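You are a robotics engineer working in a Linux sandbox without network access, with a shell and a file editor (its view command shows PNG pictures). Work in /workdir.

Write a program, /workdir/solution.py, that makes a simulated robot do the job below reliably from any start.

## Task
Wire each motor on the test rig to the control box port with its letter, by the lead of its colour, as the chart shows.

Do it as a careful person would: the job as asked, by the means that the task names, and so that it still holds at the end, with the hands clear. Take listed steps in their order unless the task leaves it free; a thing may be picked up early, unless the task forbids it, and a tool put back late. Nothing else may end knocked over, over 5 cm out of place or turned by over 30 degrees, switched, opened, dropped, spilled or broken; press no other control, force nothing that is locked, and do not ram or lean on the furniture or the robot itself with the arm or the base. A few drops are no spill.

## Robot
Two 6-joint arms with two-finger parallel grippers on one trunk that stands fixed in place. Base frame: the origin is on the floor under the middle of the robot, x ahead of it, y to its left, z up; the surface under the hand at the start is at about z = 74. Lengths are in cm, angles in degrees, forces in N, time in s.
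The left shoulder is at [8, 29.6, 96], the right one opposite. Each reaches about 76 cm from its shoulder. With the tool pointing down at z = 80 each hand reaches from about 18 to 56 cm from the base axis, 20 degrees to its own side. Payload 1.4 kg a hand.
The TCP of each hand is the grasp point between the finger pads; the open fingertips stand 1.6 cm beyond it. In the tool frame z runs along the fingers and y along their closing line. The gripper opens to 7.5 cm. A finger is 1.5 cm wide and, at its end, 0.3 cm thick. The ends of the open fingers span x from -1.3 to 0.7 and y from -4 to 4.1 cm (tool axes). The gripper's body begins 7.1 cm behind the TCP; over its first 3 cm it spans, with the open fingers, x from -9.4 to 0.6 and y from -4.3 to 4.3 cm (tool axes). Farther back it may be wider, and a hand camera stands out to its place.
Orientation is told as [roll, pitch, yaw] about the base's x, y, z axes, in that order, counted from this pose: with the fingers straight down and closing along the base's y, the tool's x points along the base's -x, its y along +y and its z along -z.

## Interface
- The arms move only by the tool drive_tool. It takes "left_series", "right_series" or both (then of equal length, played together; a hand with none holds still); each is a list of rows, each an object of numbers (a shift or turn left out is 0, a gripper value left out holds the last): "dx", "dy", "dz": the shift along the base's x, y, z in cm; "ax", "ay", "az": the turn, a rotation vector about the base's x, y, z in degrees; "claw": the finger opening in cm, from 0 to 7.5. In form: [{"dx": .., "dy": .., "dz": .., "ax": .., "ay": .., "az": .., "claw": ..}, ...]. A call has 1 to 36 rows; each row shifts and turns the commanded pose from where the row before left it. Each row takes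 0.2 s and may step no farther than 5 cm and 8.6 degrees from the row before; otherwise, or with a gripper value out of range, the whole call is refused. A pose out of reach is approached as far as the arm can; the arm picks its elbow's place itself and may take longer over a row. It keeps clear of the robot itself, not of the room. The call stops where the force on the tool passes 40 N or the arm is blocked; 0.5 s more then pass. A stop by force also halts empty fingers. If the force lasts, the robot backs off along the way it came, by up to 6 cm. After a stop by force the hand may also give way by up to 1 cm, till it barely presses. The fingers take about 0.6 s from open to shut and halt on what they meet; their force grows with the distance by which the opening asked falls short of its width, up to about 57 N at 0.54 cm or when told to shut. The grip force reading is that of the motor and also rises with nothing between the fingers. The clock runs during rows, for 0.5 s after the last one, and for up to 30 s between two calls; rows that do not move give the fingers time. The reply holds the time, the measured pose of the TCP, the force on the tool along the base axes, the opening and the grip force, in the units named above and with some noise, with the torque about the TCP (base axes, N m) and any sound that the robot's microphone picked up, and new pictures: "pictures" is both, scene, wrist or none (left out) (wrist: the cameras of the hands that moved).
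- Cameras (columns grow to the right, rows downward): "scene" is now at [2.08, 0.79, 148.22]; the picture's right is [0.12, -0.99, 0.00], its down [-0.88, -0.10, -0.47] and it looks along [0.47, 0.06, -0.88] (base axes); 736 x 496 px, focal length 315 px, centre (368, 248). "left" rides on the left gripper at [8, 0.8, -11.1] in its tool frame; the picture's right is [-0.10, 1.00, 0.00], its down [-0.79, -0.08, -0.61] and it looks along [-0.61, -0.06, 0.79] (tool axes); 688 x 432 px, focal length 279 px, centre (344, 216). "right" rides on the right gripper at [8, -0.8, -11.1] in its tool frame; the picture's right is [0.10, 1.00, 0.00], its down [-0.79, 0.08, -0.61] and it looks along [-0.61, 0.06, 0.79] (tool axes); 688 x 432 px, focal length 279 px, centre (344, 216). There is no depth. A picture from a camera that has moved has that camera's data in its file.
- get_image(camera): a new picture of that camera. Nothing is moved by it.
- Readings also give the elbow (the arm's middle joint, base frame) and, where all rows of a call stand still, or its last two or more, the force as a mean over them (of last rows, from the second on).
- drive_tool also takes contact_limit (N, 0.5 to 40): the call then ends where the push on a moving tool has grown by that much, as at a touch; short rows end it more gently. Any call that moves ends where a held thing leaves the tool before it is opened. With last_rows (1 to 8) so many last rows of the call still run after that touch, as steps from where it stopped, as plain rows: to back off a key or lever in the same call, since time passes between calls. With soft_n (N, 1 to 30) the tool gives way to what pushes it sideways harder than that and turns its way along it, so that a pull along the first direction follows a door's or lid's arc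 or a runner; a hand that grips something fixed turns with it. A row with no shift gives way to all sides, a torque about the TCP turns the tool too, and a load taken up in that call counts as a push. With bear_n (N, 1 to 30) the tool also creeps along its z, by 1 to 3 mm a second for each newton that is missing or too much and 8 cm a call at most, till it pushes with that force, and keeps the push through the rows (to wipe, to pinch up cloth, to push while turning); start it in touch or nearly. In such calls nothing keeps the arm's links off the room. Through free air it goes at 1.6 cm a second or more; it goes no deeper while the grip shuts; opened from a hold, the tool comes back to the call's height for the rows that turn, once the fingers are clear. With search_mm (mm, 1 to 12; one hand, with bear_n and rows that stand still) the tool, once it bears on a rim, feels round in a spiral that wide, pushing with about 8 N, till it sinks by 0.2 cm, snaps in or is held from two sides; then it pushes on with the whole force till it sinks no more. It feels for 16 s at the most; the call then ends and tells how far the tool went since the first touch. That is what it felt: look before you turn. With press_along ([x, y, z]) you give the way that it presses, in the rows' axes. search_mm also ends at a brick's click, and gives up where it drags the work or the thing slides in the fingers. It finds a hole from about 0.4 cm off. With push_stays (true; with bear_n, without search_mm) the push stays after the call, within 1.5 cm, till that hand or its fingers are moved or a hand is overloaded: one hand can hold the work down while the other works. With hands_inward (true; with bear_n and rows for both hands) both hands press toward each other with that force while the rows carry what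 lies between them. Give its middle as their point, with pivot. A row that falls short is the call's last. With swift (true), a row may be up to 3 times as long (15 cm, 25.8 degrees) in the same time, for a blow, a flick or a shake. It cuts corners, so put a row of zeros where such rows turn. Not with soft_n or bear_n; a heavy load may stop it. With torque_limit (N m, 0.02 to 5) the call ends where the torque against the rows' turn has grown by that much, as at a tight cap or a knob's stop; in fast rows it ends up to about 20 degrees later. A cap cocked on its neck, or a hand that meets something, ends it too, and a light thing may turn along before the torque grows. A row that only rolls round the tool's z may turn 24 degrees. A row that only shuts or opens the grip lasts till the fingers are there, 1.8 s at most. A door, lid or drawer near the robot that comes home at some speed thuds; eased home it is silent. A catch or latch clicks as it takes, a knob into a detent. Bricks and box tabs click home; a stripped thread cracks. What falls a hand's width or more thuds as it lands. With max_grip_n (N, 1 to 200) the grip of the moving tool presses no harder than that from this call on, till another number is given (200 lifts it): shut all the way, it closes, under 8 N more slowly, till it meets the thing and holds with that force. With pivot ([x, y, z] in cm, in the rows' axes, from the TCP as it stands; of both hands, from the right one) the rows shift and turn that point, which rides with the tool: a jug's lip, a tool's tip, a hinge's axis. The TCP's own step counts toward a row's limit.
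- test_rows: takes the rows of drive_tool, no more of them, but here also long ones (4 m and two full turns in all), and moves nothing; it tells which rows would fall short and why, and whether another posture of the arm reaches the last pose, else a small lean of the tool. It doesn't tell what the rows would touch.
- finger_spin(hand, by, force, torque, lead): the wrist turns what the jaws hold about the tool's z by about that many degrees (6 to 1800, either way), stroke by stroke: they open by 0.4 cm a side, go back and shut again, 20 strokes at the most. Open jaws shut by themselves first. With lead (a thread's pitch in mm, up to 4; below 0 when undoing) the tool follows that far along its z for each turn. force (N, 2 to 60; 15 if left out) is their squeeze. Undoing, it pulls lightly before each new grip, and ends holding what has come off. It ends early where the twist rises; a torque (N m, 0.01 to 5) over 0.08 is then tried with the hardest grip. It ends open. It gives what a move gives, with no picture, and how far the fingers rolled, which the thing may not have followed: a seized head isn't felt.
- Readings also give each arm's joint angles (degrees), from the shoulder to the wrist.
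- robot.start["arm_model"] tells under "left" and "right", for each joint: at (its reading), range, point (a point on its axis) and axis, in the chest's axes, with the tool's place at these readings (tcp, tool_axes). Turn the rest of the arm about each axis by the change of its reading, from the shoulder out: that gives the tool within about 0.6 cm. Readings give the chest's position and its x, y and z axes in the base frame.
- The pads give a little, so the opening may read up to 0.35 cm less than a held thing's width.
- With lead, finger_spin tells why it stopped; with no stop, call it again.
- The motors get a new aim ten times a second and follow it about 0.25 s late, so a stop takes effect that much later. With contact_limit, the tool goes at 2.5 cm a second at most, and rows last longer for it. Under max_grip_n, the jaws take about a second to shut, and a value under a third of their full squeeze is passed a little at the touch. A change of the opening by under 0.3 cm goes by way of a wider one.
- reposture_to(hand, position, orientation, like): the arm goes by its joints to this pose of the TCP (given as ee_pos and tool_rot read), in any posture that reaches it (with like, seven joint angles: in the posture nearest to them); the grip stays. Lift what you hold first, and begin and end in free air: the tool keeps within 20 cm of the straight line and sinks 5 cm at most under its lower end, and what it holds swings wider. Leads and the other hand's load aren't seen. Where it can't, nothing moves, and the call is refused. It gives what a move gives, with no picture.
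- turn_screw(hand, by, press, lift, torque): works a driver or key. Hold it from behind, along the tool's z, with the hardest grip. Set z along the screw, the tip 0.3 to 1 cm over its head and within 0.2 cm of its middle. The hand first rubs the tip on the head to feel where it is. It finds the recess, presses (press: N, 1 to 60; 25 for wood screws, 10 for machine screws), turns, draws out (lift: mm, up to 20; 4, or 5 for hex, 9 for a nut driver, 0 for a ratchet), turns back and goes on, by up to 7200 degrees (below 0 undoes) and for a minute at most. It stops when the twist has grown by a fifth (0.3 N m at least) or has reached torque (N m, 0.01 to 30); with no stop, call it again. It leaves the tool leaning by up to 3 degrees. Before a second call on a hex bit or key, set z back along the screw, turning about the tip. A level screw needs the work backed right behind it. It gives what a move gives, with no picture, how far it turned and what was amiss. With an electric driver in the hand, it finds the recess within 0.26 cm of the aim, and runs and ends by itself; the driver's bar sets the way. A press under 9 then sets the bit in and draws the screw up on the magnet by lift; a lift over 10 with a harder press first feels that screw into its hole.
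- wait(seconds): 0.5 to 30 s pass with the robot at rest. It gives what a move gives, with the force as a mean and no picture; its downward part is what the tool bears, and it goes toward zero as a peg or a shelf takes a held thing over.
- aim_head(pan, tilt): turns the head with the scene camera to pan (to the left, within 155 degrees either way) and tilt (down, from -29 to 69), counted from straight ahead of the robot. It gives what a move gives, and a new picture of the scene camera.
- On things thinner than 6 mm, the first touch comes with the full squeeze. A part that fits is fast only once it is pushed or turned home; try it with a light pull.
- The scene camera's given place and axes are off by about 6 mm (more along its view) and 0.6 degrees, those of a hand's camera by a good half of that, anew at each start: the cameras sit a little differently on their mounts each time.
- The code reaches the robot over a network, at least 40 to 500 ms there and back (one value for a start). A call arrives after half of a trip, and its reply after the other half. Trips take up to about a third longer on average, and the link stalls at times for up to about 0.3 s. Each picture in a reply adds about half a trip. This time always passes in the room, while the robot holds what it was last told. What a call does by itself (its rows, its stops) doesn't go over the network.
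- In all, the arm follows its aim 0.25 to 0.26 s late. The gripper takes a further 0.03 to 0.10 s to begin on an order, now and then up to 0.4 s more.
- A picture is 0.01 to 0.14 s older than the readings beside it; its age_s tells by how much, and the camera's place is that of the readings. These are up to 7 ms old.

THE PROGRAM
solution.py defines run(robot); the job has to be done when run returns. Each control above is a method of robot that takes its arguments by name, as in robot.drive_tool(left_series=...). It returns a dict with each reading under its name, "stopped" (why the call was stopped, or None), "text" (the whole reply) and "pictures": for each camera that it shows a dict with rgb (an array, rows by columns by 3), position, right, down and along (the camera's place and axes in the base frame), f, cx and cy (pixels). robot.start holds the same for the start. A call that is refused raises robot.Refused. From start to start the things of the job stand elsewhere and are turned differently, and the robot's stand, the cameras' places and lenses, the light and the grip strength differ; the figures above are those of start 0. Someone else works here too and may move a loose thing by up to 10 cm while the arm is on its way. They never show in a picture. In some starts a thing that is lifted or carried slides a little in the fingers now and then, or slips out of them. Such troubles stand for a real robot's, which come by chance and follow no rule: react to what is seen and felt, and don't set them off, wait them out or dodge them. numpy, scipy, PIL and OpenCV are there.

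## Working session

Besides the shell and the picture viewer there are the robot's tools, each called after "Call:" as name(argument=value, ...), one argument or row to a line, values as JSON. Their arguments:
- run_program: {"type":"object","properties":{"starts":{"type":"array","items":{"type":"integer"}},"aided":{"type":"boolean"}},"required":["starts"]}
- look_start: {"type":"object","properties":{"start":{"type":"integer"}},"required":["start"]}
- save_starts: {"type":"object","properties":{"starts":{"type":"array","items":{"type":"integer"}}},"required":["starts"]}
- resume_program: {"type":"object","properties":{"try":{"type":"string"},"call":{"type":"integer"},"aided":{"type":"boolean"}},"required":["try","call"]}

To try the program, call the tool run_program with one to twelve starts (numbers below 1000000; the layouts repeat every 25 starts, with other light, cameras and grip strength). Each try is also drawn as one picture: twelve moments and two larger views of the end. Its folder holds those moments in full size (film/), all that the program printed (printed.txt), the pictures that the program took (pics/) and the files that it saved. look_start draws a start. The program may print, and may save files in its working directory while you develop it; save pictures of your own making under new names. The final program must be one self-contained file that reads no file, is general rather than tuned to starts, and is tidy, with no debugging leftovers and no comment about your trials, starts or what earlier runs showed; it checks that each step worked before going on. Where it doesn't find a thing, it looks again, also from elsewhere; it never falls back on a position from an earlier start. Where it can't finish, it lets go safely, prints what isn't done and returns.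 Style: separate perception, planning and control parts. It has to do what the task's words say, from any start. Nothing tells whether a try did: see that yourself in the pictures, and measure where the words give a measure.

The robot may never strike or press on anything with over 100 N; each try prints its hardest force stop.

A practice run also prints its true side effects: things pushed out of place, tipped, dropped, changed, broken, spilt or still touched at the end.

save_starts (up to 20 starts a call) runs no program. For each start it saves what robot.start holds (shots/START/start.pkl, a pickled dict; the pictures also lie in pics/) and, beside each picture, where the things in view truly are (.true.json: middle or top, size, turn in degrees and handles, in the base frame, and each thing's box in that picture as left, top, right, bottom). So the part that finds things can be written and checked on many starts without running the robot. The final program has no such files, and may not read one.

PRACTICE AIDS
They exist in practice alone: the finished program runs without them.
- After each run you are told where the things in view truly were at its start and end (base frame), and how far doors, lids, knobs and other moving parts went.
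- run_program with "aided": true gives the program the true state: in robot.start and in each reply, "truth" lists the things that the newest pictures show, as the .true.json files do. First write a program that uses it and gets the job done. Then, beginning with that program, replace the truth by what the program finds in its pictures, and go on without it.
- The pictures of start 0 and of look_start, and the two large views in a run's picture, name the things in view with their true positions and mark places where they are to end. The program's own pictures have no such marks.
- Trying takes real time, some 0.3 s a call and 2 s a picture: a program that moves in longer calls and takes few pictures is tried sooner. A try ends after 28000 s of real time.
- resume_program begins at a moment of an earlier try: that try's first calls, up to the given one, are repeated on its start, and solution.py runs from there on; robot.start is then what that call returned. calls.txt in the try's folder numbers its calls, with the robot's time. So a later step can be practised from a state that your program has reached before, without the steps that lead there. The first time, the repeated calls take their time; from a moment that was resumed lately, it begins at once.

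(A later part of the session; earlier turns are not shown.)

```bash
cd /workdir && cat src/b_perception.py
```

```text
# ======================================================================================
# Perception
# ======================================================================================

class Image:
    """A picture, with maps that tell how much each pixel looks like each material."""

    def __init__(self, picture):
        self.rgb = picture["rgb"].astype(np.float32)
        self.f, self.centre = picture["f"], np.array([picture["cx"], picture["cy"]])
        self.given_pose = frame(picture["position"])
        axes = np.array([picture["right"], picture["down"], picture["along"]]).T
        self.given_pose[:3, :3] = Rotation.from_matrix(axes).as_matrix()
        self.hidden = np.zeros(self.rgb.shape[:2], np.float32)

        smooth = self.balanced(cv2.GaussianBlur(self.rgb, (0, 0), 0.5))
        red, green, blue = cv2.split(smooth)
        warm, deep = np.log((red + 8) / (green + 8)), np.log((green + 8) / (blue + 8))
        top = np.maximum(np.maximum(red, green), blue)
        lit = ramp(top, 22, 40)
        greenish = (0.21 - warm) * ramp(deep, 0.15, 0.33) * ramp(red, 205, 175)
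        self.tint = {"red": lit * (warm - 0.6 * deep) * ramp(deep, -0.1, 0.1) / 0.9,
                     "green": lit * greenish,
                     "blue": lit * (0.3 - deep) * ramp(red, 160, 130),
                     "yellow": lit * (deep - 1.5 * warm - 0.06) * ramp(greenish, 0.35, 0.15) / 0.8}
        self.like = {"red": ramp(self.tint["red"], 0.28, 0.6), "green": ramp(self.tint["green"], 0.25, 0.55),
                     "blue": ramp(self.tint["blue"], 0.36, 0.62), "yellow": ramp(self.tint["yellow"], 0.28, 0.6)}
        vivid = np.max(list(self.like.values()), axis=0)
        dark = ramp(top, 120, 65) * (1 - vivid)
        pale = ramp(deep, 0.32, 0.22) * (1 - vivid) * (1 - dark)
        self.like.update(vivid=vivid, dark=dark, pale=pale, wood=1 - vivid - dark - pale,
                         bright=pale * ramp(np.minimum(red, blue), 115, 165))

    @staticmethod
    def balanced(rgb):
        """The picture with brightness and colour cast evened out on the table's wood."""
        few = rgb[::4, ::4].reshape(-1, 3)
        warm, deep = -np.diff(np.log(few + 8), axis=1).T
        wood = (warm > 0.05) & (warm < 0.45) & (deep > 0.25) & (deep < 0.65) & (few[:, 0] > 100)
        return rgb * np.float32(WOOD / np.median(few[wood], axis=0)) if wood.mean() > 0.02 else rgb

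    def project(self, camera, points):
        local = carry(np.linalg.inv(camera), points)
        return self.centre + self.f * local[..., :2] / np.maximum(local[..., 2:], 0.5)

    def rays(self, camera, pixels):
        pixels = np.atleast_2d(pixels)
        local = np.c_[(pixels - self.centre) / self.f, np.ones(len(pixels))]
        return local @ camera[:3, :3].T

    def on_level(self, camera, pixels, z):
        """Where the rays of these pixels meet the level z."""
        rays = self.rays(camera, pixels)
        return place_of(camera) + rays * (z - camera[2, 3]) / np.minimum(rays[:, 2:], -1e-3)

    def hide_hand(self, mount, width):
        """Marks the pixels that the camera's own gripper covers."""
        for part in (finger_points(width, 1), finger_points(width, -1), HAND_BODY):
            outline = cv2.convexHull(self.project(mount, part).astype(np.float32))
            cv2.fillConvexPoly(self.hidden, np.round((outline - 0.5) * 16).astype(np.int32), 1, shift=4)


def sample(layer, pixels, outside=0.0, method=cv2.INTER_LINEAR):
    """Values of a map at an array (one or two axes) of pixel places."""
    grid = np.clip(pixels - 0.5, -50, 5000).astype(np.float32)
    values = cv2.remap(layer, grid if grid.ndim == 3 else grid[None], None, method, borderValue=outside)
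    return values if grid.ndim == 3 else values[0]


def search(score, spread, rounds=5, count=300):
    """The parameters near zero with the best score, by sampling ever closer round the best."""
    random = np.random.default_rng(0)
    best, spread = np.zeros(len(spread)), np.asarray(spread, float)
    for stage in range(rounds):
        trials = best + spread * random.standard_normal((count, len(spread)))
        trials[0] = best
        scores = score(trials, stage)
        elite = trials[np.argsort(-scores)[:count // 12]]
        best, spread = elite[0], np.maximum(elite.std(axis=0), 0.4 * spread)
    return best, scores.max()


@dataclass
class Edges:
    """Points on edges of a model; `rise` leads to the side that is brighter in `layer`."""
    points: np.ndarray
    tangents: np.ndarray
    rise: np.ndarray
    layer: np.ndarray

    @staticmethod
    def along(segments):
        rows = []
        for start, end, count, rise, layer in segments:
            start, end = np.array(start, float), np.array(end, float)
            rows += [(start + (end - start) * (i + 1) / (count + 1), (end - start) / length(end - start), rise, layer)
                     for i in range(count)]
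        return Edges(*(np.array(column) for column in zip(*rows)))

    def moved(self, pose):
        return Edges(carry(pose, self.points), self.tangents @ pose[:3, :3].T, self.rise @ pose[:3, :3].T, self.layer)


def find_edges(image, camera, edges, radius):
    """Seeks each edge point across its edge. Gives the pixels found, the normals and which are sound."""
    pixels = image.project(camera, edges.points)
    along = image.project(camera, edges.points + 0.01 * edges.tangents) - pixels
    along /= length(along)[:, None] + 1e-12
    normals = along[:, ::-1] * [1, -1]
    normals *= np.sign(((image.project(camera, edges.points + 0.01 * edges.rise) - pixels) * normals).sum(1))[:, None]
    offsets = np.arange(-radius - 1, radius + 1.01, 0.25)
    line = pixels[:, None] + normals[:, None] * offsets[:, None]
    profile = sum(sample(image.rgb, line + k * along[:, None], method=cv2.INTER_CUBIC) for k in (-1, 0, 1)) / 3
    contrast = np.zeros((len(pixels), len(offsets) - 6))
    for layer in set(edges.layer):
        rows = edges.layer == layer
        if layer in image.like:
            inside = sample(image.like[layer], line[rows, 3:-3] + 2.5 * normals[rows, None])
            beyond = sample(image.like[layer], line[rows, 3:-3] - 2.5 * normals[rows, None])
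            contrast[rows] = length(profile[rows, 6:] - profile[rows, :-6]) * ramp(inside - beyond, 0.2, 0.6)
        else:
            level = profile[rows].min(axis=2) if layer == "white" else profile[rows].max(axis=2)
            contrast[rows] = 1.5 * (level[:, 6:] - level[:, :-6])
    offsets, each = offsets[3:-3], np.arange(len(pixels))
    peak = np.zeros_like(contrast)
    peak[:, 1:-1] = contrast[:, 1:-1] * (contrast[:, 1:-1] >= np.maximum(contrast[:, :-2], contrast[:, 2:]))
    best = np.clip((peak * np.exp(-0.5 * (offsets / radius) ** 2)).argmax(1), 1, len(offsets) - 2)
    before, top, after = (contrast[each, best + k] for k in (-1, 0, 1))
    fine = np.clip(0.5 * (before - after) / np.minimum(before - 2 * top + after, -1e-6), -1, 1)
    found = pixels + normals * (offsets[best] + 0.25 * fine)[:, None]
    in_view = np.max([sample(image.hidden, pixels + k * normals, outside=1) for k in (-3, 0, 3)], axis=0) < 0.01
    return found, normals, in_view & (peak[each, best] > 14), in_view


@dataclass
class Fit:
    step: np.ndarray            # the parameters found
    information: np.ndarray     # what the picture alone tells of them
    matched: int                # edge points that lie on an edge of the picture
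    visible: int


def fit_edges(image, model, covariance, radii, expected=None):
    """Fits parameters so that model(parameters) = (camera, edges) lies on the picture's edges."""
    prior = np.linalg.inv(covariance)
    step = np.zeros(len(prior))
    expected = step if expected is None else expected
    for radius in radii:
        camera, edges = model(step)
        found, normals, sound, in_view = find_edges(image, camera, edges, radius)

        def misfit(parameters):
            camera, edges = model(parameters)
            return ((image.project(camera, edges.points) - found) * normals).sum(1)[sound]

        error = misfit(step)
        slope = np.array([(misfit(step + 1e-3 * unit) - error) / 1e-3 for unit in np.eye(len(step))]).T
        change = np.zeros(len(step))
        for _ in range(8):
            weight = (1 + ((error + slope @ change) / (0.45 * radius)) ** 2) ** -2 / (0.35 * radius) ** 2
            information = slope.T @ (slope * weight[:, None])
            change = -np.linalg.solve(information + prior, slope.T @ (weight * error) + prior @ (step - expected))
        step = step + change
    return Fit(step, information, int((abs(error + slope @ change) < 0.8).sum()), int(in_view.sum()))


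# ---------------------------------------------------------------------------- the hand

def calibrate_mount(image, mount, width):
    """The hand camera's pose in the tool's frame, from the outline of the open fingers."""
    segments = []
    for side in (1, -1):
        p = finger_points(width, side)
        segments += [(p[0], p[1], 2, Z, "light"), (p[1], p[2], 10, side * Y, "light"),
                     (p[2], p[3], 14, side * Y, "light"), (p[0], p[4], 5, -side * Y, "light"),
                     (p[4], p[5], 10, -side * Y, "light")]
    edges = Edges.along(segments)
    fit = fit_edges(image, lambda step: (nudged(mount, step), edges), np.diag([0.3] * 3 + [0.25] * 3) ** 2,
                    (20, 20, 14, 10, 6, 4, 3, 2, 2))
    return nudged(mount, fit.step), fit.matched / len(edges.points)


# ---------------------------------------------------------------------------- the rig

def rig_patches():
    """Points on the rig and round it, by material."""
    pale = [corners([0], np.arange(-8.7, 8.8, 1.45), (1.8, 2.5, 4.2)), corners([0.3, 2.5], (-8.7, -4.4, 0, 4.4, 8.7), [BOX_TOP])]
    wood = [corners((-1.6, -0.5), np.arange(-27, 27.1, 3), [0.4]), corners([0.3, 1.5], (-19.75, -11.5, -9.7, 9.7, 11.5, 19.75), [1.05])]
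    dark, vivid = [corners([0], PORT_Y.values(), [SLOT_Z])], []
    for y in MOTOR_Y:
        pale.append(corners([0], y + np.array([-1, 0, 1]), (2.1, 2.6, 4.2)))
        dark.append(corners([0], [y], [SLOT_Z]))
        dark.append(corners([MOTOR_FRONT], y + np.array([-1.7, 1.7]), (3.2, 4.2, 5.1)))
        vivid.append(corners(DISC_X + np.array([-1.1, 0.0]), y + np.array([-1.1, 1.1]), [DISC_TOP - 0.15]))
        vivid.append(corners([0.7], y + np.array([-2.2, 2.2]), [PLATE_Z]))
    return {name: np.vstack(points) for name, points in dict(pale=pale, wood=wood, dark=dark, vivid=vivid).items()}


def rig_edges():
    """The straight edges of the rig, as seen from the front."""
    segments = [((BOARD_FRONT, -BOARD_HALF, 0), (BOARD_FRONT, BOARD_HALF, 0), 40, -Z, "light"),
                ((BOARD_FRONT, -BOARD_HALF, BOARD_TOP), (BOARD_FRONT, BOARD_HALF, BOARD_TOP), 40, Z, "light"),
                ((0, -BOX_HALF, BOX_BOTTOM), (0, BOX_HALF, BOX_BOTTOM), 20, Z, "white"),
                ((0, -BOX_HALF, BOX_TOP), (0, BOX_HALF, BOX_TOP), 20, Z, "white")]
    (wide, high), front = SLOT_HALF, MOTOR_FRONT
    for side in (1, -1):
        segments.append(((0, side * BOX_HALF, BOX_BOTTOM), (0, side * BOX_HALF, BOX_TOP), 8, -side * Y, "white"))
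        segments.append(((BOARD_FRONT, side * BOARD_HALF, 0), (BOARD_FRONT, side * BOARD_HALF, BOARD_TOP), 3, side * Y, "light"))
        for y in (*PORT_Y.values(), *MOTOR_Y):
            z = SLOT_Z + side * high
            segments.append(((0, y - 0.8 * wide, z), (0, y + 0.8 * wide, z), 4, side * Z, "light"))
            segments.append(((0, y + side * wide, SLOT_Z - high / 2), (0, y + side * wide, SLOT_Z + high / 2), 3, side * Y, "light"))
        for y in MOTOR_Y:
            edge = y + side * BLOCK_HALF
            segments.append(((0, edge, BLOCK_BOTTOM), (0, edge, BLOCK_TOP), 5, -side * Y, "white"))
    for y in MOTOR_Y:
        left, right = y + BLOCK_HALF, y - BLOCK_HALF
        segments += [((0, left, BLOCK_BOTTOM), (0, right, BLOCK_BOTTOM), 4, Z, "white"),
                     ((BLOCK_DEPTH, left, BLOCK_TOP), (BLOCK_DEPTH, right, BLOCK_TOP), 4, -X, "white"),
                     ((front, y - 1.7, MOTOR_BAND_TOP), (front, y + 1.7, MOTOR_BAND_TOP), 6, Z, "light"),
                     ((PLATE_FRONT, y - PLATE_HALF, PLATE_Z), (PLATE_FRONT, y + PLATE_HALF, PLATE_Z), 6, X, "vivid")]
    return segments


def outline(image, camera, points, layer, spacing, shortest=0.0):
    """Segments of the outline of a convex body."""
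    hull = points[cv2.convexHull(image.project(camera, points).astype(np.float32), returnPoints=False)[:, 0]]
    return [(a, b, max(1, round(length(b - a) / spacing)), points.mean(0) - (a + b) / 2, layer)
            for a, b in zip(hull, np.roll(hull, 1, axis=0)) if length(b - a) > shortest]


RIG_PATCHES, RIG_EDGES = rig_patches(), rig_edges()
DISC_RIM = np.array([(DISC_X + DISC_RADIUS * np.cos(a), DISC_RADIUS * np.sin(a), z)
                     for a in np.arange(16) * np.pi / 8 for z in (DISC_TOP, DISC_TOP - DISC_THICK)])


def rig_likeness(image, cameras, blur):
    """For each of these camera poses: how well the picture shows the rig's materials in their places."""
    total = 0
    for name, points in RIG_PATCHES.items():
        layer = np.where(image.hidden > 0, 0.3, image.like[name]).astype(np.float32)
        total = total + sample(cv2.GaussianBlur(layer, (0, 0), blur), image.project(cameras, points), 0.3).mean(-1)
    return total / len(RIG_PATCHES)


def find_rig(image):
    """The rig's pose in the base frame from a scene picture, and how well it matches."""
    grid = np.array(list(product(np.arange(36, 66, 1.5), np.arange(-30, 31, 1.5), (-16, -8, 0, 8, 16))))
    poses = frame(np.c_[grid[:, :2], np.full(len(grid), TABLE_HEIGHT)], grid[:, 2:] * Z)
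    rig = poses[rig_likeness(image, np.linalg.inv(poses) @ image.given_pose, 2.5).argmax()]

    def score(steps, stage):
        return rig_likeness(image, np.linalg.inv(nudged(rig, steps)) @ image.given_pose, max(2 - 0.4 * stage, 0.6))

    step, match = search(score, (0.8, 0.8, 0.8, 0, 0, 3), rounds=7)
    return nudged(rig, step), match


def motor_places(image, camera):
    """The y of the motor of each colour, from the discs on their shafts."""
    rim = corners(DISC_X + np.array([-0.9, 0, 0.9]), (-0.9, 0, 0.9), [DISC_TOP])
    seen = [[sample(image.like[colour], image.project(camera, rim + y * Y)).mean() for y in MOTOR_Y] for colour in COLOURS]
    return {colour: MOTOR_Y[np.argmax(row)] for colour, row in zip(COLOURS, seen) if max(row) > 0.2}


def locate_hand(image, tool, mount, covariance):
    """The true pose of the tool from the rig in its camera's picture, given an estimate and its covariance."""
    root = np.linalg.cholesky(covariance)
    start = tool
    if np.sqrt(np.diag(covariance)[3:]).max() > 1.0:
        def score(units, stage):
            cameras = nudged(tool, units @ root.T) @ mount
            return rig_likeness(image, cameras, max(7 - 1.2 * stage, 1)) - 0.002 * (units ** 2).sum(1)
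        start = nudged(tool, root @ search(score, np.ones(6), rounds=8, count=500)[0])
    segments = list(RIG_EDGES)
    for y in MOTOR_Y:
        segments += outline(image, start @ mount, DISC_RIM + y * Y, "vivid", 0.7)
    edges = Edges.along(segments)
    fit = fit_edges(image, lambda step: (nudged(start, step) @ mount, edges), covariance,
                    (6, 5, 4, 3, 2, 2, 1.5), step_between(start, tool))
    return nudged(start, fit.step), fit


# ---------------------------------------------------------------------------- plugs and cables

PLUG_HULL = np.array([corner * (PLUG_HALF - PLUG_CHAMFER * (1 - axis))
                      for corner in corners((-1, 1), (-1, 1), (-1, 1)) for axis in np.eye(3)])


class PlugMatcher:
    """Scores poses of a plug near a place by casting the picture's rays at its parts."""

    def __init__(self, image, camera, colour, place, reach=3.0):
        radius = reach * image.f / length(place - place_of(camera))
        steps = np.linspace(-radius, radius, 33)
        offsets = np.array([(u, v) for u in steps for v in steps if np.hypot(u, v) <= radius])
        pixels = image.project(camera, [place]) + offsets
        pixels = pixels[sample(image.hidden, pixels, outside=1) < 0.5]
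        own, pale, dark, tint = (sample(layer, pixels) if len(pixels) else np.zeros(0) for layer in (
            image.like[colour], image.like["bright"], image.like["dark"], image.tint[colour]))
        cable = ramp(tint, 0.08, 0.35)
        self.gain = {"body": 2 * own - 1, "tongue": 1.8 * pale - 0.2 - own,
                     "boot": 2.2 * dark - 0.3 - 0.3 * own, "cable": cable - 0.2}
        self.rays, self.eye = image.rays(camera, pixels).astype(np.float32), place_of(camera)
        self.area = (2 * reach / 32) ** 2

    def __call__(self, poses):
        """The matching area, in square cm, for each pose."""
        rotation = poses[:, :3, :3].astype(np.float32)
        eye = np.einsum("hi,hij->hj", self.eye - place_of(poses), rotation).astype(np.float32)
        inverse = 1 / (np.einsum("ni,hij->jhn", self.rays, rotation, optimize=True) + np.float32(1e-9))
        nearest = np.full(inverse.shape[1:], np.inf, np.float32)
        value = np.zeros_like(nearest)
        for name, low, high in PLUG_PARTS:
            a, b = ((np.float32(bound) - eye).T[..., None] * inverse for bound in (low, high))
            enter, leave = np.minimum(a, b).max(0), np.maximum(a, b).min(0)
            hit = (leave > enter) & (enter < nearest)
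            nearest, value = np.where(hit, enter, nearest), np.where(hit, self.gain[name], value)
        return value.sum(1) * self.area


def lying(x, y, yaw, on_side=False):
    """Pose of a plug that lies on the table."""
    x, y, yaw = np.broadcast_arrays(x, y, yaw)
    pose = frame(np.stack([x, y, 0 * x + PLUG_HALF[1 if on_side else 2]], axis=-1), yaw[..., None] * Z)
    return pose @ frame(turn=90 * on_side * X)


def match_lying(matcher, place, on_side=False, yaw=None):
    """The best pose of a plug on the table near a place, and its score."""
    yaws = np.arange(-180, 180, 10.0)
    scores = matcher(lying(place[0], place[1], yaws, on_side))
    first = np.array([place[0], place[1], yaws[(scores + (0 if yaw is None else 0.3 * np.cos(np.radians(yaws - yaw)))).argmax()]])
    step, score = search(lambda steps, _: matcher(lying(*(first + steps).T, on_side)), (0.25, 0.25, 8), rounds=3, count=48)
    return lying(*(first + step), on_side), score


def colour_peaks(layer, blur, least):
    """Pixel places of the blobs of a map, the strongest first."""
    smooth = cv2.GaussianBlur(layer, (0, 0), blur)
    size = 2 * int(1.5 * blur) + 1
    rows, columns = np.nonzero((smooth >= cv2.dilate(smooth, np.ones((size, size)))) & (smooth > least))
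    order = np.argsort(-smooth[rows, columns])
    return np.c_[columns, rows][order] + 0.5


def find_loose_plugs(image, camera, colour, taken):
    """Poses and scores of the plugs of a colour on the table, the likeliest first.

    `taken` holds the y of the slots in which plugs of this colour sit."""
    layer = image.like[colour].copy()
    fixed = [corners((0.2, 7), (-29, 29), (1, 9))] + [carry(seat_pose(y), PLUG_HULL * 1.3) for y in taken]
    for points in fixed:
        cv2.fillConvexPoly(layer, cv2.convexHull(image.project(camera, points).astype(np.int32)), 0)
    peaks = colour_peaks(layer, 0.55 * image.f / length(place_of(camera)), 0.35)
    places = image.on_level(camera, peaks, 0.7) if len(peaks) else np.zeros((0, 3))
    places = places[(places[:, 0] > -40) & (places[:, 0] < np.where(abs(places[:, 1]) < 29, 0.5, 8)) & (abs(places[:, 1]) < 60)]
    found = sorted((match_lying(PlugMatcher(image, camera, colour, place), place) for place in places[:5]), key=lambda m: -m[1])
    distinct = []
    for pose, score in found:
        if all(length(place_of(pose) - place_of(other)) > 1.4 for other, _ in distinct):
            distinct.append((pose, score))
    return distinct


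def fit_plug(image, camera, colour, pose, spread, radii=(5, 4, 3, 2, 1.5)):
    """Refines a plug's pose on its outline. The spread is along and about the plug's own axes."""
    local = np.linalg.inv(pose) @ camera
    edges = Edges.along(outline(image, local, PLUG_HULL, colour, 0.2, 0.5))
    fit = fit_edges(image, lambda step: (local, edges.moved(frame(step[:3], step[3:]))), np.diag(spread) ** 2, radii)
    return pose @ frame(fit.step[:3], fit.step[3:]), fit


def find_plug_near(image, camera, colour, expected, within):
    """The plug on the table that a hand's picture shows nearest to an expected pose: (pose, on its side) or None."""
    scale = image.f / length(place_of(expected) - place_of(camera))
    peaks = colour_peaks(image.like[colour], 0.45 * scale, 0.6)
    places = image.on_level(camera, peaks, 0.65) if len(peaks) else np.zeros((0, 3))
    away = length(places - place_of(expected))
    for index in np.argsort(away)[:3]:
        if away[index] > within:
            break
        matcher = PlugMatcher(image, camera, colour, places[index])
        (flat, flat_score), (side, side_score) = (match_lying(matcher, places[index], on_side, yaw_of(expected))
                                                  for on_side in (False, True))
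        if max(flat_score, side_score) > 2.0:
            on_side = side_score > flat_score
            spread = (0.5, 0.04, 0.5, 3, 8, 2) if on_side else (0.5, 0.5, 0.04, 3, 2, 8)
            return fit_plug(image, camera, colour, side if on_side else flat, spread)[0], on_side
    return None


def find_held_plug(image, mount, colour, expected, spread):
    """The pose, in the tool's frame, of the plug between the fingers, or None."""
    matcher = PlugMatcher(image, mount, colour, place_of(expected))
    spread = np.array(spread)

    def score(steps, _):
        return matcher(expected @ frame(steps[:, :3], steps[:, 3:])) - 0.03 * ((steps / spread) ** 2).sum(1)

    step, match = search(score, 1.5 * spread, rounds=4, count=96)
    if match < 1.0:
        return None
    local = np.linalg.inv(expected) @ mount
    edges = Edges.along(outline(image, local, PLUG_HULL, colour, 0.12, 0.5))
    fit = fit_edges(image, lambda change: (local, edges.moved(frame((step + change)[:3], (step + change)[3:]))),
                    np.diag(spread) ** 2, (4, 3, 2, 1.5), -step)
    DBG('held', step, step + fit.step, round(match, 1), fit.matched, fit.visible)  # DBG
    return expected @ frame((step + fit.step)[:3], (step + fit.step)[3:]) if fit.matched >= 6 else None


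def sits_in_slot(image, camera, colour, y):
    """Whether a scene picture shows a plug of this colour at the slot."""
    body = carry(seat_pose(y), corners((-0.9, -0.2), (-0.3, 0.3), [0.5]))
    return sample(image.like[colour], image.project(camera, body)).mean() > 0.4


def find_cables(image, camera):
    """For each colour, the places on the table that its lead covers."""
    covered, places = np.zeros(image.hidden.shape, np.uint8), {}
    for colour in ("blue", "green", "red", "yellow"):
        tint = image.tint[colour].astype(np.float32)
        ridge = tint - cv2.morphologyEx(tint, cv2.MORPH_OPEN, np.ones((7, 7)))
        mask = (ridge > 0.14) & (tint > 0.14) & (cv2.dilate(covered, np.ones((3, 3))) == 0)
        _, labels, stats, _ = cv2.connectedComponentsWithStats(mask.astype(np.uint8))
        rows, columns = np.nonzero(mask & (stats[labels, cv2.CC_STAT_AREA] > 12))
        covered[rows, columns] = 1
        points = image.on_level(camera, np.c_[columns, rows] + 0.5, 0.4)
        places[colour] = points[(points[:, 0] > -35) & (points[:, 0] < -1) & (abs(points[:, 1]) < 50), :2]
    return places
```

```bash
cd /workdir && cat src/c_planning.py src/e_debug.py dev/build.sh
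```

```text
# ======================================================================================
# Planning
# ======================================================================================

class Kinematics:
    """One arm's joints, in the rig's frame."""

    STIFFNESS = np.array([80.0, 80.0, 80.0, 10.0, 10.0, 10.0])      # of the joints, N m a radian

    def __init__(self, model, chest):
        self.used = [i for i, axis in enumerate(model["axis"]) if length(np.array(axis)) > 0.5]
        self.home = np.array(model["at"])[self.used]
        self.limits = np.array(model["range"])[self.used].T
        self.points = carry(chest, np.array(model["point"])[self.used])
        axes = np.array(model["axis"])[self.used] @ chest[:3, :3].T
        self.axes = axes / length(axes)[:, None]
        tool = frame(model["tcp"])
        tool[:3, :3] = Rotation.from_matrix(np.array(model["tool_axes"]).T).as_matrix()
        self.tool = chest @ tool
        upper, fore = np.diff(self.points[1:4], axis=0)
        bend = np.degrees(np.arccos(upper @ fore / length(upper) / length(fore)))
        self.limits[0, 2] = max(self.limits[0, 2], self.home[2] - bend + 15)        # the elbow stays a little bent

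    def forward(self, joints):
        """The tool's pose and its Jacobian (cm and degrees for each degree)."""
        pose, axes, points = np.broadcast_to(np.eye(4), joints.shape[:-1] + (4, 4)), [], []
        for i, (axis, point) in enumerate(zip(self.axes, self.points)):
            axes.append(pose[..., :3, :3] @ axis)
            points.append(carry(pose, [point])[..., 0, :])
            pose = pose @ frame(point, (joints[..., i, None] - self.home[i]) * axis) @ frame(-point)
        pose, axes, points = pose @ self.tool, np.stack(axes, -2), np.stack(points, -2)
        levers = np.radians(np.cross(axes, place_of(pose)[..., None, :] - points))
        return pose, np.swapaxes(np.concatenate([levers, axes], -1), -1, -2)

    def inverse(self, poses, joints=None):
        """Joint angles for poses, and by how many degrees they stay off their limits (below 0: out of reach)."""
        joints = np.broadcast_to(self.home if joints is None else joints, poses.shape[:-2] + (6,))
        weight = np.array([1, 1, 1, 0.3, 0.3, 0.3])
        for _ in range(30):
            reached, jacobian = self.forward(joints)
            error, jacobian = step_between(reached, poses) * weight, jacobian * weight[:, None]
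            if length(error).max() < 0.01:
                break
            across = np.swapaxes(jacobian, -1, -2)
            change = np.linalg.solve(across @ jacobian + 3e-4 * np.eye(6), across @ error[..., None])[..., 0]
            joints = np.clip(joints + change / np.maximum(1, abs(change).max(-1, keepdims=True) / 20), *self.limits)
        room = np.minimum(joints - self.limits[0], self.limits[1] - joints).min(-1)
        return joints, np.where(length(error) < 0.1, room, -1)

    def sag(self, joints, force, point):
        """By how far the aim must lead the tool for the soft joints to push with this force at a point."""
        pose, jacobian = self.forward(joints)
        wrench = np.r_[force, np.radians(np.cross(point - place_of(pose), force))]
        torque = np.degrees(jacobian.T @ wrench) / 100
        return step_between(pose, self.forward(joints + np.degrees(torque / self.STIFFNESS))[0])


GRIP = frame((-0.8, 0, 1.1), -30 * Y)                   # the tool in the plug's frame
GRIP[:3, :3] = GRIP[:3, :3] @ FINGERS_DOWN
GRIPS = {"forward": GRIP, "reversed": frame(turn=180 * Z) @ GRIP}
HAND_POINTS = np.vstack([corners((-9.4, -4.5, 0.7), (-5, 0, 5), (-6.5, -11)), corners((5, 10.5), (-3.5, 3.5), (-8.5, -14)),
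                         finger_points(3.4, 1), finger_points(3.4, -1)])
LONGEST_SPAN, EASY_SPAN, SEATED_SPAN, LEAST_GAP = 23.0, 17.0, 27.0, 4.5
SPOTS = lying(*np.array([*product((-7, -10, -13, -16), np.arange(-27, 40, 1.5), (0, -25, 25)),
                         *product([-14], np.arange(-24, 34, 1.5), (-80, 80))], float).T)


def clear_of_rig(tools):
    points = carry(tools, HAND_POINTS)
    x, y, z = np.moveaxis(points, -1, 0)
    height = np.select([x > 9, x > 1.3, x > -0.2, x > -0.8], [22, DISC_TOP + 0.6, BOX_TOP + 0.3, BOARD_TOP + 0.2], -1)
    return ~((abs(y) < BOARD_HALF + 1) & (z < height)).any(-1)


@dataclass
class Lead:
    colour: str
    slots: tuple        # the y of its left and right slot
    seated: list        # whether a plug is home in each
    loose: list         # poses of its plugs on the table
    cable: np.ndarray   # places that it covers


@dataclass
class Move:
    colour: str
    side: str           # the arm
    plug: np.ndarray    # where the plug lies
    grip: np.ndarray    # the tool in the plug's frame, once it is held
    skew: float         # by how far the fingers turn the plug as they shut
    goal: np.ndarray    # where the plug is to be
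    slot: object        # 0 or 1 where the goal is the lead's left or right slot, else None


class Planner:
    """Finds the cheapest series of single plug moves that seats a lead, and gives its first move."""

    def __init__(self, arms):
        self.arms = arms
        self.ways = list(product(arms, GRIPS))
        self.spot_costs = {way: self.reach_cost(way, SPOTS, margin=20) for way in self.ways}
        self.failures = []
        self.current = None

    def reach_cost(self, way, plugs, margin):
        """What it costs to have a plug in these poses with an arm and a grip; infinite where it can't be."""
        side, grip = way
        tools = plugs @ GRIPS[grip]
        cost = np.full(len(plugs), np.inf)
        worth = clear_of_rig(tools) & (abs(yaw_of(tools @ np.linalg.inv(GRIP))) < 130)
        if worth.any():
            room = self.arms[side].room_at(tools[worth])
            cost[worth] = np.where(room > margin, 0.3 * ramp(room, margin + 15, margin), np.inf)
        return cost + 0.3 * (grip == "reversed")

    def note_failure(self, move):
        self.failures.append(move)

    def pick_cost(self, way, colour, plug):
        """The cost of taking a plug where it lies, and the best skew of the grip."""
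        skews = np.array([0, -12, 12, -25, 25])
        cost = self.reach_cost(way, nudged(plug, np.outer(skews, np.r_[0, 0, 0, Z])), margin=3) + (skews / 30) ** 2
        for move in self.failures:
            if move.colour == colour and length(place_of(move.plug) - place_of(plug)) < 2.5:
                same = move.side == way[0] and move.grip is GRIPS[way[1]]
                cost = cost + 0.3 + same * (0.4 + 0.5 * (skews == move.skew))
        return cost.min(), skews[cost.argmin()]

    @staticmethod
    def clutter(lead, leads):
        """For each spot, the cost of what lies near it."""
        cost = 0.15 * abs(yaw_of(SPOTS)) / 25 + 0.01 * abs(SPOTS[:, 0, 3] + 10)
        footprint = carry(SPOTS, np.outer((-2.2, -0.8, 0.6, 1.8), X))[..., None, :2]
        for other in leads:
            if other is lead:
                continue
            if len(other.cable):
                cost = cost + 1.5 * ramp(length(footprint - other.cable[::3]).min((1, 2)), 2.6, 0.8)
            for plug in other.loose:
                gap = length(footprint - carry(plug, np.outer((-1.2, 0.2, 1.6), X))[:, :2]).min((1, 2))
                cost = cost + np.where(gap < 2.6, np.inf, 0.6 * ramp(gap, 4.5, 2.6))
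        return cost

    def plan_lead(self, lead, leads, ends):
        """The total cost and the first move, for the lead's plugs (None: seated) as left and right end.

        Each end goes from where it lies (node 0) over spots to its slot (the last node)."""
        clutter = self.clutter(lead, leads)
        nodes, take, put, skews = [], [], [], {}
        for end, (plug, y) in enumerate(zip(ends, lead.slots)):
            seat = seat_pose(y)[None]
            nodes.append(seat if plug is None else np.concatenate([plug[None], SPOTS, seat]))
            take.append({}), put.append({})
            for way in self.ways if plug is not None else ():
                first, skews[end, way] = self.pick_cost(way, lead.colour, plug)
                home = self.arms[way[0]].seating_cost(y) if way[1] == "forward" else np.inf
                take[end][way] = np.r_[first, self.spot_costs[way], np.inf]
                put[end][way] = 1 + np.r_[np.inf, self.spot_costs[way] + clutter, home]

        apart = place_of(nodes[0])[:, None, :2] - place_of(nodes[1])[None, :, :2]
        span, longest = length(apart), np.full(apart.shape[:2], LONGEST_SPAN)
        longest[-1, :] = longest[:, -1] = LONGEST_SPAN + 1
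        strain = 0.5 * ramp(span, EASY_SPAN, LONGEST_SPAN) + 6 * (apart[..., 1] < LEAST_GAP - 1) \
            + 0.4 * ramp(apart[..., 1], LEAST_GAP + 1.5, LEAST_GAP - 1) + np.where(span < LEAST_GAP, np.inf, 0)
        beside_loose = np.where(span > longest, 4 + 0.5 * (span - longest), strain)
        beside_seated = np.where(span > SEATED_SPAN, np.inf, strain - 0.5 * ramp(span, EASY_SPAN, LONGEST_SPAN))
        arrival = [beside_loose.copy(), beside_loose.T.copy()]       # [end][its node, the other end's node]
        arrival[0][:, -1], arrival[1][:, -1] = beside_seated[:, -1], beside_seated[-1, :]

        to_go = np.full(span.shape, np.inf)
        to_go[-1, -1] = 0
        best = (np.inf, None)
        for _ in range(6):
            for end, table in enumerate((to_go, to_go.T)):
                for way in take[end]:
                    onward = table + arrival[end] + put[end][way][:, None]
                    np.minimum(table, take[end][way][:, None] + onward.min(0), out=table)
                    goal = onward[:, 0].argmin()
                    if take[end][way][0] + onward[goal, 0] < best[0]:
                        best = (take[end][way][0] + onward[goal, 0],
                                Move(lead.colour, way[0], ends[end], GRIPS[way[1]], skews[end, way], nodes[end][goal],
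                                     end if goal == len(table) - 1 else None))
        return best

    def plan(self, lead, leads):
        if any(lead.seated):
            return self.plan_lead(lead, leads, [None if seated else lead.loose[0] for seated in lead.seated])
        tails = [carry(plug, [-6 * X])[0] for plug in lead.loose]
        order = sorted(range(2), key=lambda i: -lead.loose[i][1, 3] - 0.0 * tails[i][1])
        return self.plan_lead(lead, leads, [lead.loose[i] for i in order])

    def next_move(self, leads):
        """The next move, or None where no lead that is still to be wired has one."""
        ready = [lead for lead in leads if not all(lead.seated) and len(lead.loose) + sum(lead.seated) == 2]

        def urgency(lead):
            failed = sum(move.colour == lead.colour for move in self.failures)
            way = np.mean([abs(plug[1, 3] - np.mean(lead.slots)) for plug in lead.loose])
            return failed // 3, lead.colour != self.current, way

        for lead in sorted(ready, key=urgency):
            cost, move = self.plan(lead, leads)
            DBG('plan', lead.colour, round(cost, 2))  # DBG
            if move is not None:
                self.current = lead.colour
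                return move
        return None




np.set_printoptions(suppress=True, linewidth=200, precision=2)  # DBG
_LOG = []  # DBG
def DBG(*a):  # DBG
    with open('log.txt', 'a') as f: print(*a, file=f)  # DBG
cd /workdir; cat src/[a-z]_*.py > ${1:-dev/sol.py}
```

```bash
cd /workdir && cat src/d_control.py
```

```text
# ======================================================================================
# Control
# ======================================================================================

FAST, CARRY, GENTLE = 4.5, 2.0, 0.7         # cm a row
HOVER = np.array([-1.2, 0, 3.0])            # of the tool over a plug, in the grip's level axes
CARRY_HEIGHT, CARRY_X = 4.8, -6.5           # of a plug's middle on its way
HELD_WIDTH, SIDE_WIDTH = (1.3, 1.66), (0.9, 1.25)


class Setback(Exception):
    """A move did not go as it should; the hand is to let go and the table be looked at anew."""


class Arm:
    """Moves one hand by its true pose in the rig's frame, which its camera keeps track of.

    The readings are off by a misplacement of the rig and by joint offsets. A Kalman filter learns both."""

    LOCAL_ERROR = np.diag([0.15, 0.15, 0.15, 0.3, 0.5, 0.3]) ** 2

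    def __init__(self, robot, side):
        self.robot, self.side, self.sign = robot, side, 1 if side == "left" else -1
        self.base = np.eye(4)       # the base frame in the rig's
        self.kinematics = self.mount = None
        self.offsets = np.zeros(12)
        self.covariance = np.diag([1.2, 1.2, 1.2, 0.1, 0.1, 1.5, 1.0, 0.8, 0.8, 2.5, 2.0, 3.0]) ** 2
        self.residual, self.residual_place = np.zeros(6), np.zeros(3)
        self.seating_costs = {}
        self.reply = robot.start
        self.aim = self.reading

    def set_rig(self, rig):
        start = self.robot.start
        chest = frame(start["chest position"])
        chest[:3, :3] = np.array(start["chest axes"]).T
        self.aim = np.linalg.inv(rig) @ np.linalg.inv(self.base) @ self.aim
        self.base = np.linalg.inv(rig)
        self.kinematics = Kinematics(start["arm_model"][self.side], self.base @ chest)

    # ------------------------------------------------------------------------ where the hand is

    @property
    def reading(self):
        pose = frame(self.reply[self.side + "_ee_pos"])
        pose[:3, :3] = Rotation.from_euler("xyz", self.reply[self.side + "_tool_rot"], degrees=True).as_matrix() @ FINGERS_DOWN
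        return self.base @ pose

    @property
    def joints(self):
        return np.array(self.reply[self.side + "_joint angles"])[self.kinematics.used]

    @property
    def width(self):
        return self.reply[self.side + "_gripper_width"]

    @property
    def pose(self):
        return nudged(self.reading, self.error_at(self.joints))

    def sensitivity(self, joints):
        """How the pose's error depends on the filter's offsets."""
        pose, jacobian = self.kinematics.forward(joints)
        of_rig = np.eye(6)
        of_rig[:3, 3:] = np.radians(np.cross(np.eye(3), place_of(pose))).T
        return np.hstack([of_rig, jacobian]), place_of(pose)

    def error_at(self, joints):
        sensitivity, place = self.sensitivity(joints)
        return sensitivity @ self.offsets + self.residual * np.exp(-(length(place - self.residual_place) / 12) ** 2)

    def reading_for(self, pose):
        reading = nudged(pose, -self.error_at(self.joints))
        return nudged(pose, -self.error_at(self.kinematics.inverse(reading, self.joints)[0]))

    def room_at(self, poses):
        """By how many degrees the joints stay off their limits at these true poses."""
        readings = np.linalg.inv(frame(self.offsets[:3], self.offsets[3:6])) @ poses
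        joints, room = self.kinematics.inverse(readings)
        low, high = self.kinematics.limits
        return np.minimum(room, np.minimum(joints - self.offsets[6:] - low, high - joints + self.offsets[6:]).min(-1))

    def seating_cost(self, y):
        if y not in self.seating_costs:
            room = self.room_at(seat_pose(y) @ GRIP)
            self.seating_costs[y] = 1.5 * ramp(room, 25, 2) if room > 2 else np.inf
        return self.seating_costs[y]

    def look(self):
        """Finds the hand's pose from the rig in a picture of its camera, and gives that picture."""
        picture = (self.reply.get("pictures") or {}).get(self.side)
        image = Image(picture or self.robot.get_image(camera=self.side)["pictures"][self.side])
        if self.mount is None:
            mount, share = calibrate_mount(image, np.linalg.inv(self.reading) @ self.base @ image.given_pose, self.width)
            if share < 0.6:
                raise Setback("the fingers' outline is not clear")
            self.mount = mount
        image.hide_hand(self.mount, self.width + 0.12)
        sensitivity, place = self.sensitivity(self.joints)
        spread = sensitivity @ self.covariance @ sensitivity.T + self.LOCAL_ERROR
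        pose, fit = locate_hand(image, self.pose, self.mount, spread)
        self.located = fit.matched >= max(30, 0.55 * fit.visible)
        DBG('look', self.side, place_of(pose), step_between(self.pose, pose), fit.matched, fit.visible)  # DBG
        if self.located:
            error = step_between(self.reading, pose)
            noise = 2 * np.linalg.inv(fit.information + 0.1 * np.linalg.inv(spread))
            gain = self.covariance @ sensitivity.T @ np.linalg.inv(spread + noise)
            self.offsets = self.offsets + gain @ (error - sensitivity @ self.offsets)
            self.covariance = self.covariance - gain @ sensitivity @ self.covariance + 1e-3 * np.eye(12)
            self.residual, self.residual_place = error - sensitivity @ self.offsets, place
        return image

    @property
    def camera(self):
        return self.pose @ self.mount

    # ------------------------------------------------------------------------ moving

    def drive(self, aims, claw=None, picture=False, loaded=False):
        """Sends the aim, which is in the readings' terms, through these poses, one row each."""
        for first in range(0, len(aims), 36):
            rows = []
            for aim in aims[first:first + 36]:
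                step = step_between(self.aim, aim).reshape(2, 3) @ self.base[:3, :3]
                rows.append(dict(zip(("dx", "dy", "dz", "ax", "ay", "az"), map(float, step.ravel()))))
                self.aim = aim
            if claw is not None:
                rows[0]["claw"] = float(claw)
            pictures = "wrist" if picture and first + 36 >= len(aims) else "none"
            self.reply = self.robot.drive_tool(**{self.side + "_series": rows}, pictures=pictures)
            lag = step_between(self.reading, self.aim)
            if self.reply["stopped"] or not loaded and (length(lag[:3]) > 2.5 or length(lag[3:]) > 9):
                DBG('resync', self.reply["stopped"], lag)  # DBG
                self.aim = self.reading
                return False
        return True

    def line(self, start, goal, speed):
        step = step_between(start, goal)
        count = max(1, int(np.ceil(max(length(step[:3]) / speed, length(step[3:]) / min(8, 4 * speed)))))
        return list(nudged(start, np.outer(np.arange(1, count + 1) / count, step)))

    def go(self, *legs, claw=None, picture=False, rest=0):
        """Moves along straight legs, each a true pose and a speed."""
        aims = [self.aim]
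        for pose, speed in legs:
            aims += self.line(aims[-1], self.reading_for(pose), speed)
        if not self.drive(aims[1:] + aims[-1:] * rest, claw, picture):
            raise Setback(f"the {self.side} arm fell short ({self.reply['stopped']})")

    def correct(self, error, picture=False):
        """Moves the aim on by a step that the hand is short of."""
        aims = self.line(self.aim, nudged(self.aim, error), GENTLE)
        if not self.drive(aims + aims[-1:], picture=picture):
            raise Setback(f"the {self.side} arm is held up")

    def settle(self, goal, tolerance, tries=3):
        """Works the hand toward a pose against the joints' friction. Gives the shift that is left."""
        for _ in range(tries):
            error = step_between(self.pose, goal)
            if (abs(error[:3]) < tolerance).all() or length(step_between(self.aim, self.reading)[:3]) > 1.2:
                break
            self.correct(0.8 * error)
        return step_between(self.pose, goal)[:3]

    def set_claw(self, width, picture=False):
        self.drive([self.aim], claw=width, picture=picture, loaded=True)

    def park(self, rise=0.0):
        """Takes the hand up and aside, out of the scene camera's view of the table."""
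        goal = self.base @ frame((28, 45 * self.sign, 98), -20 * Y) @ frame(turn=180 * Y)
        for _ in range(3):
            aims = [self.aim]
            if rise:
                aims += self.line(self.aim, shifted(self.aim, rise * (0.5 * Z - 0.6 * self.aim[:3, 2])), 1.2)
                aims += self.line(aims[-1], shifted(aims[-1], (-1, 0, 5)), FAST)
            if self.drive((aims + self.line(aims[-1], goal, FAST))[1:]):
                return


class Hand:
    """What one arm does with a plug."""

    def __init__(self, arm):
        self.arm = arm
        self.colour = self.held = None      # of the plug in the fingers; its pose in the tool's frame

    def calibrate(self):
        """Lets the camera find the open fingers and the rig."""
        arm = self.arm
        middle = -arm.base[1, 3]
        for x, y, z in ((-14, 8, 13), (-12, 13, 11), (-16, 4, 15)):
            y = arm.sign * max(y, -arm.sign * middle - 3)
            arm.go((frame((x, y, z)) @ GRIP, FAST), claw=7.5, picture=True)
            try:
                arm.look()
            except Setback:
                continue
            if arm.located:
                break
        arm.park()

    def take(self, move, opening):
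        """Grasps the move's plug and tells whether it lay on its side."""
        arm, plug = self.arm, move.plug

        def grasp_pose(plug):
            return frame(place_of(plug) * [1, 1, 0] + PLUG_HALF[2] * Z, (yaw_of(plug) + move.skew) * Z) @ move.grip

        def hover_pose(plug):
            grasp = grasp_pose(plug)
            return shifted(grasp, (grasp @ np.linalg.inv(GRIP))[:3, :3] @ HOVER)

        arm.go((shifted(hover_pose(plug), 5 * Z), FAST), (hover_pose(plug), CARRY), claw=opening, picture=True)
        for _ in range(3):
            found = find_plug_near(arm.look(), arm.camera, move.colour, plug, within=3.0)
            if found is None:
                raise Setback(f"the {move.colour} plug is not where it was")
            change = step_between(grasp_pose(plug), grasp_pose(found[0]))
            plug, on_side = found
            DBG('plug', place_of(plug), yaw_of(plug), on_side, change)  # DBG
            if arm.room_at(grasp_pose(plug)) < 0 or not clear_of_rig(grasp_pose(plug)):
                raise Setback(f"the {move.colour} plug can't be reached this way")
            if length(change[:3]) < 1.5 and abs(change[5]) < 15:
                break
            arm.go((hover_pose(plug), CARRY), picture=True)

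        grasp = grasp_pose(plug)
        arm.go((shifted(grasp, 1.6 * Z), 1.2), (grasp, GENTLE), rest=1)
        left = arm.settle(grasp, np.array([0.2, 0.2, 0.1]), tries=2)
        DBG('down', left)  # DBG
        if left[2] < -0.45:
            raise Setback("the fingers rest on something")
        arm.set_claw(0, picture=True)
        DBG('width', arm.width)  # DBG
        self.colour = move.colour
        self.held = np.linalg.inv(move.grip)
        if SIDE_WIDTH[0] < arm.width < SIDE_WIDTH[1]:
            return True
        self.check_grip()
        image = arm.look()
        lay = np.linalg.inv(arm.pose) @ grasp @ np.linalg.inv(move.grip)
        self.held[[0, 2], 3] = lay[[0, 2], 3]
        self.see_held(image, (0.25, 0.05, 0.07, 0.7, 2, 1))
        return False

    def check_grip(self):
        if not HELD_WIDTH[0] < self.arm.width < HELD_WIDTH[1]:
            raise Setback(f"the fingers don't hold the {self.colour} plug (opening {self.arm.width})")

    def see_held(self, image, spread):
        held = find_held_plug(image, self.arm.mount, self.colour, self.held, spread)
        if held is None:
            raise Setback(f"the {self.colour} plug is not seen in the fingers")
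        self.held = held

    def tool_for(self, plug):
        return plug @ np.linalg.inv(self.held)

    @property
    def plug(self):
        return self.arm.pose @ self.held

    def way_to(self, goal):
        """Legs that lift the plug and carry it over other leads to above a goal."""
        legs = []
        for plug in (self.plug, goal):
            above = plug.copy()
            above[2, 3] = CARRY_HEIGHT
            if abs(plug[1, 3]) < BOARD_HALF + 3:
                above[0, 3] = min(plug[0, 3], CARRY_X)
            legs.append((self.tool_for(above), CARRY if legs else 1.2))
        return legs

    def lay_down(self, goal):
        arm = self.arm
        arm.go(*self.way_to(goal), (self.tool_for(shifted(goal, 1.2 * Z)), 1.2), (self.tool_for(goal), GENTLE), rest=1)
        arm.settle(self.tool_for(goal), np.array([1, 1, 0.2]), tries=1)
        self.let_go()

    def roll_flat(self, direction):
        """Tips a plug that lies on its side over onto a broad face."""
        arm, plug = self.arm, self.plug
        for roll in (50 * direction, -50 * direction):
            tipped = shifted(plug, 0.55 * Z) @ frame(turn=roll * X)
            if arm.room_at(self.tool_for(tipped)) > 2 and clear_of_rig(self.tool_for(tipped)):
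                arm.go((self.tool_for(shifted(plug, 1.3 * Z)), GENTLE), (self.tool_for(shifted(tipped, 0.9 * Z)), CARRY),
                       (self.tool_for(tipped), GENTLE), rest=1)
                return self.let_go(3.2)
        raise Setback("the plug can't be tipped over here")

    def let_go(self, opening=2.7):
        self.arm.set_claw(opening)
        self.colour = self.held = None

    def give_up(self):
        """Sets down what the fingers may hold, clear of the rig, and opens them."""
        arm = self.arm
        if arm.width < 2.0:
            if self.held is not None and arm.width > 0.2 and self.plug[2, 3] > 1.2:
                x, y, _ = place_of(self.plug)
                try:
                    down = lying(min(x, CARRY_X), y, yaw_of(self.plug))
                    arm.go((shifted(arm.pose, (down[0, 3] - x) * X), 1.2), (self.tool_for(shifted(down, 0.2 * Z)), GENTLE))
                except Setback:
                    pass
            self.let_go()

    # ------------------------------------------------------------------------ plugging in

    def plug_in(self, y):
        """Seats the held plug in the slot at y and lets go of it."""
        arm = self.arm

        def before(gap, offset=(0, 0)):
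            """The plug's pose with its tongue this far from the face, on the camera's line of sight to the slot."""
            return frame((-TONGUE_TIP - gap, y + offset[0], SLOT_Z + 0.3 * gap + offset[1]))

        arm.go(*self.way_to(before(3)), (self.tool_for(before(1.6)), 1.2), picture=True, rest=1)
        for offset in ((0, 0), (0, 0), (0, 0.12), (0, -0.12), (0.12, 0), (-0.12, 0)):
            self.sight((0.15, 0.05, 0.15, 0.7, 4, 1))
            arm.correct(step_between(arm.pose, self.tool_for(before(0.6, offset))), picture=True)
            self.sight((0.08, 0.03, 0.08, 0.5, 2, 0.7))
            left = arm.settle(self.tool_for(before(0.3, offset)), np.array([0.15, 0.05, 0.05]), tries=4)
            DBG('aligned', left, 'held', step_between(np.eye(4), GRIP @ self.held))  # DBG
            if self.push(y):
                self.let_go()
                return
            arm.go((self.tool_for(before(1.6)), GENTLE), picture=True, rest=1)
        raise Setback(f"the {self.colour} plug does not go in")

    def sight(self, spread):
        """Measures hand and plug anew before a slot."""
        self.check_grip()
        self.see_held(self.arm.look(), spread)
        slip = step_between(np.eye(4), GRIP @ self.held)
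        if not self.arm.located:
            raise Setback("the rig is not seen")
        if slip[0] < -0.6 or length(slip[:3]) > 0.9 or abs(slip[4]) > 20:
            raise Setback(f"the {self.colour} plug has slid in the fingers")

    def push(self, y):
        """Pushes the plug straight ahead, ever harder, till it clicks. Backs off where it doesn't."""
        arm = self.arm
        tip = carry(self.plug, [TONGUE_TIP * X])[0]
        start, joints = arm.aim, arm.joints
        touching = shifted(start, (0.15 - tip[0], 0, 0.3 * tip[0]))
        lever = place_of(arm.kinematics.forward(joints)[0]) + tip - place_of(arm.pose)
        aims, clicked, free = arm.line(start, touching, 0.25), False, True
        for force, depth, least in ((4, 0.2, -0.3), (9, 0.4, 0.2), (14, 0.7, 0.3), (19, 0.8, 0.4), (24, 0.8, 0)):
            goal = nudged(shifted(touching, depth * X), arm.kinematics.sag(joints, force * X, lever))
            aims += arm.line(aims[-1] if aims else arm.aim, goal, 1.0)
            free = arm.drive(aims + aims[-1:], loaded=True)
            aims = []
            clicked = bool(arm.reply.get("heard"))
            reach = carry(self.plug, [TONGUE_TIP * X])[0] - (0, y, SLOT_Z)
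            DBG('push', force, reach, arm.reply.get("heard"), arm.reply["stopped"], arm.reply[arm.side + "_force"])  # DBG
            if clicked or not free or reach[0] < least or length(reach[1:]) > 0.6:
                break
        if free:
            arm.drive(arm.line(arm.aim, arm.reading if clicked else start, 1.5), loaded=True)
        return clicked


class Job:
    """Looks, plans and acts until all leads are in."""

    def __init__(self, robot):
        self.robot = robot
        self.arms = {side: Arm(robot, side) for side in ("left", "right")}
        self.hands = {side: Hand(arm) for side, arm in self.arms.items()}
        self.rig = self.planner = None
        self.leads = []
        self.rolls = 0

    def prepare(self):
        for arm in self.arms.values():
            arm.park()
        for pan, tilt in ((0, 58), (15, 52), (-15, 52), (0, 45)):
            image = Image(self.robot.aim_head(pan=pan, tilt=tilt)["pictures"]["scene"])
            self.rig, match = find_rig(image)
            motors = motor_places(image, np.linalg.inv(self.rig) @ image.given_pose)
            if match > 0.55 and len(set(motors.values())) == len(COLOURS):
                break
        else:
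            raise Setback("the rig is not found")
        DBG('rig', place_of(self.rig), match)  # DBG
        for colour, letter in LETTER_OF.items():
            slots = tuple(sorted((motors[colour], PORT_Y[letter]), reverse=True))
            self.leads.append(Lead(colour, slots, [False, False], [], np.zeros((0, 2))))
        for side, arm in self.arms.items():
            arm.set_rig(self.rig)
            self.hands[side].calibrate()
        self.planner = Planner({side: arm for side, arm in self.arms.items() if arm.mount is not None})

    def survey(self):
        """Finds all plugs and cables in a new scene picture."""
        image = Image(self.robot.get_image(camera="scene")["pictures"]["scene"])
        camera = np.linalg.inv(self.rig) @ image.given_pose
        cables = find_cables(image, camera)
        for lead in self.leads:
            lead.seated = [seated and sits_in_slot(image, camera, lead.colour, y) for seated, y in zip(lead.seated, lead.slots)]
            found = find_loose_plugs(image, camera, lead.colour, [y for y, seated in zip(lead.slots, lead.seated) if seated])
            lead.loose = [pose for pose, score in found if score > 1.0][:2 - sum(lead.seated)]
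            lead.cable = cables[lead.colour]
        DBG('survey', *[f"{l.colour[0]}{''.join('01'[int(s)] for s in l.seated)}" + ''.join(f"({p[0, 3]:.0f},{p[1, 3]:.0f},{yaw_of(p):.0f})" for p in l.loose) for l in self.leads])  # DBG

    def opening_for(self, plug):
        """How wide the fingers may open beside the other plugs."""
        others = [carry(np.linalg.inv(plug) @ other, corners((-1.2, 0, 1.2), (-0.8, 0.8), [0]))
                  for lead in self.leads for other in lead.loose if other is not plug]
        points = np.vstack(others + [9 * Y])
        return float(np.clip(2 * abs(points[abs(points[:, 0]) < 2.0, 1]).min() - 1.4, 2.4, 3.4))

    def carry_out(self, move):
        hand = self.hands[move.side]
        DBG('MOVE', move.colour, move.side, place_of(move.plug)[:2], round(yaw_of(move.plug)), move.skew, '->', place_of(move.goal)[:2], round(yaw_of(move.goal)), move.slot, 't', hand.arm.reply['t'])  # DBG
        try:
            if hand.take(move, self.opening_for(move.plug)):
                self.rolls += 1
                hand.roll_flat((-1) ** self.rolls)
            elif move.slot is None:
                hand.lay_down(move.goal)
            else:
                lead = next(lead for lead in self.leads if lead.colour == move.colour)
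                hand.plug_in(lead.slots[move.slot])
                lead.seated[move.slot] = True
        except Setback as setback:
            print(f"Trying anew: {setback}.")
            self.planner.note_failure(move)
            hand.give_up()
        hand.arm.park(rise=3.5)

    def work(self):
        self.prepare()
        for _ in range(45):
            self.survey()
            if all(all(lead.seated) for lead in self.leads):
                return
            move = self.planner.next_move(self.leads)
            if move is None:
                raise Setback("no plug is found within reach")
            self.carry_out(move)
        raise Setback("too many moves")


def run(robot):
    job = Job(robot)
    try:
        job.work()
        print("All four motors are wired.")
    except Setback as setback:
        unwired = [lead.colour for lead in job.leads if not all(lead.seated)] or COLOURS
        print(f"Not done, as {setback}. Still to be plugged in: {', '.join(unwired)}.")
```

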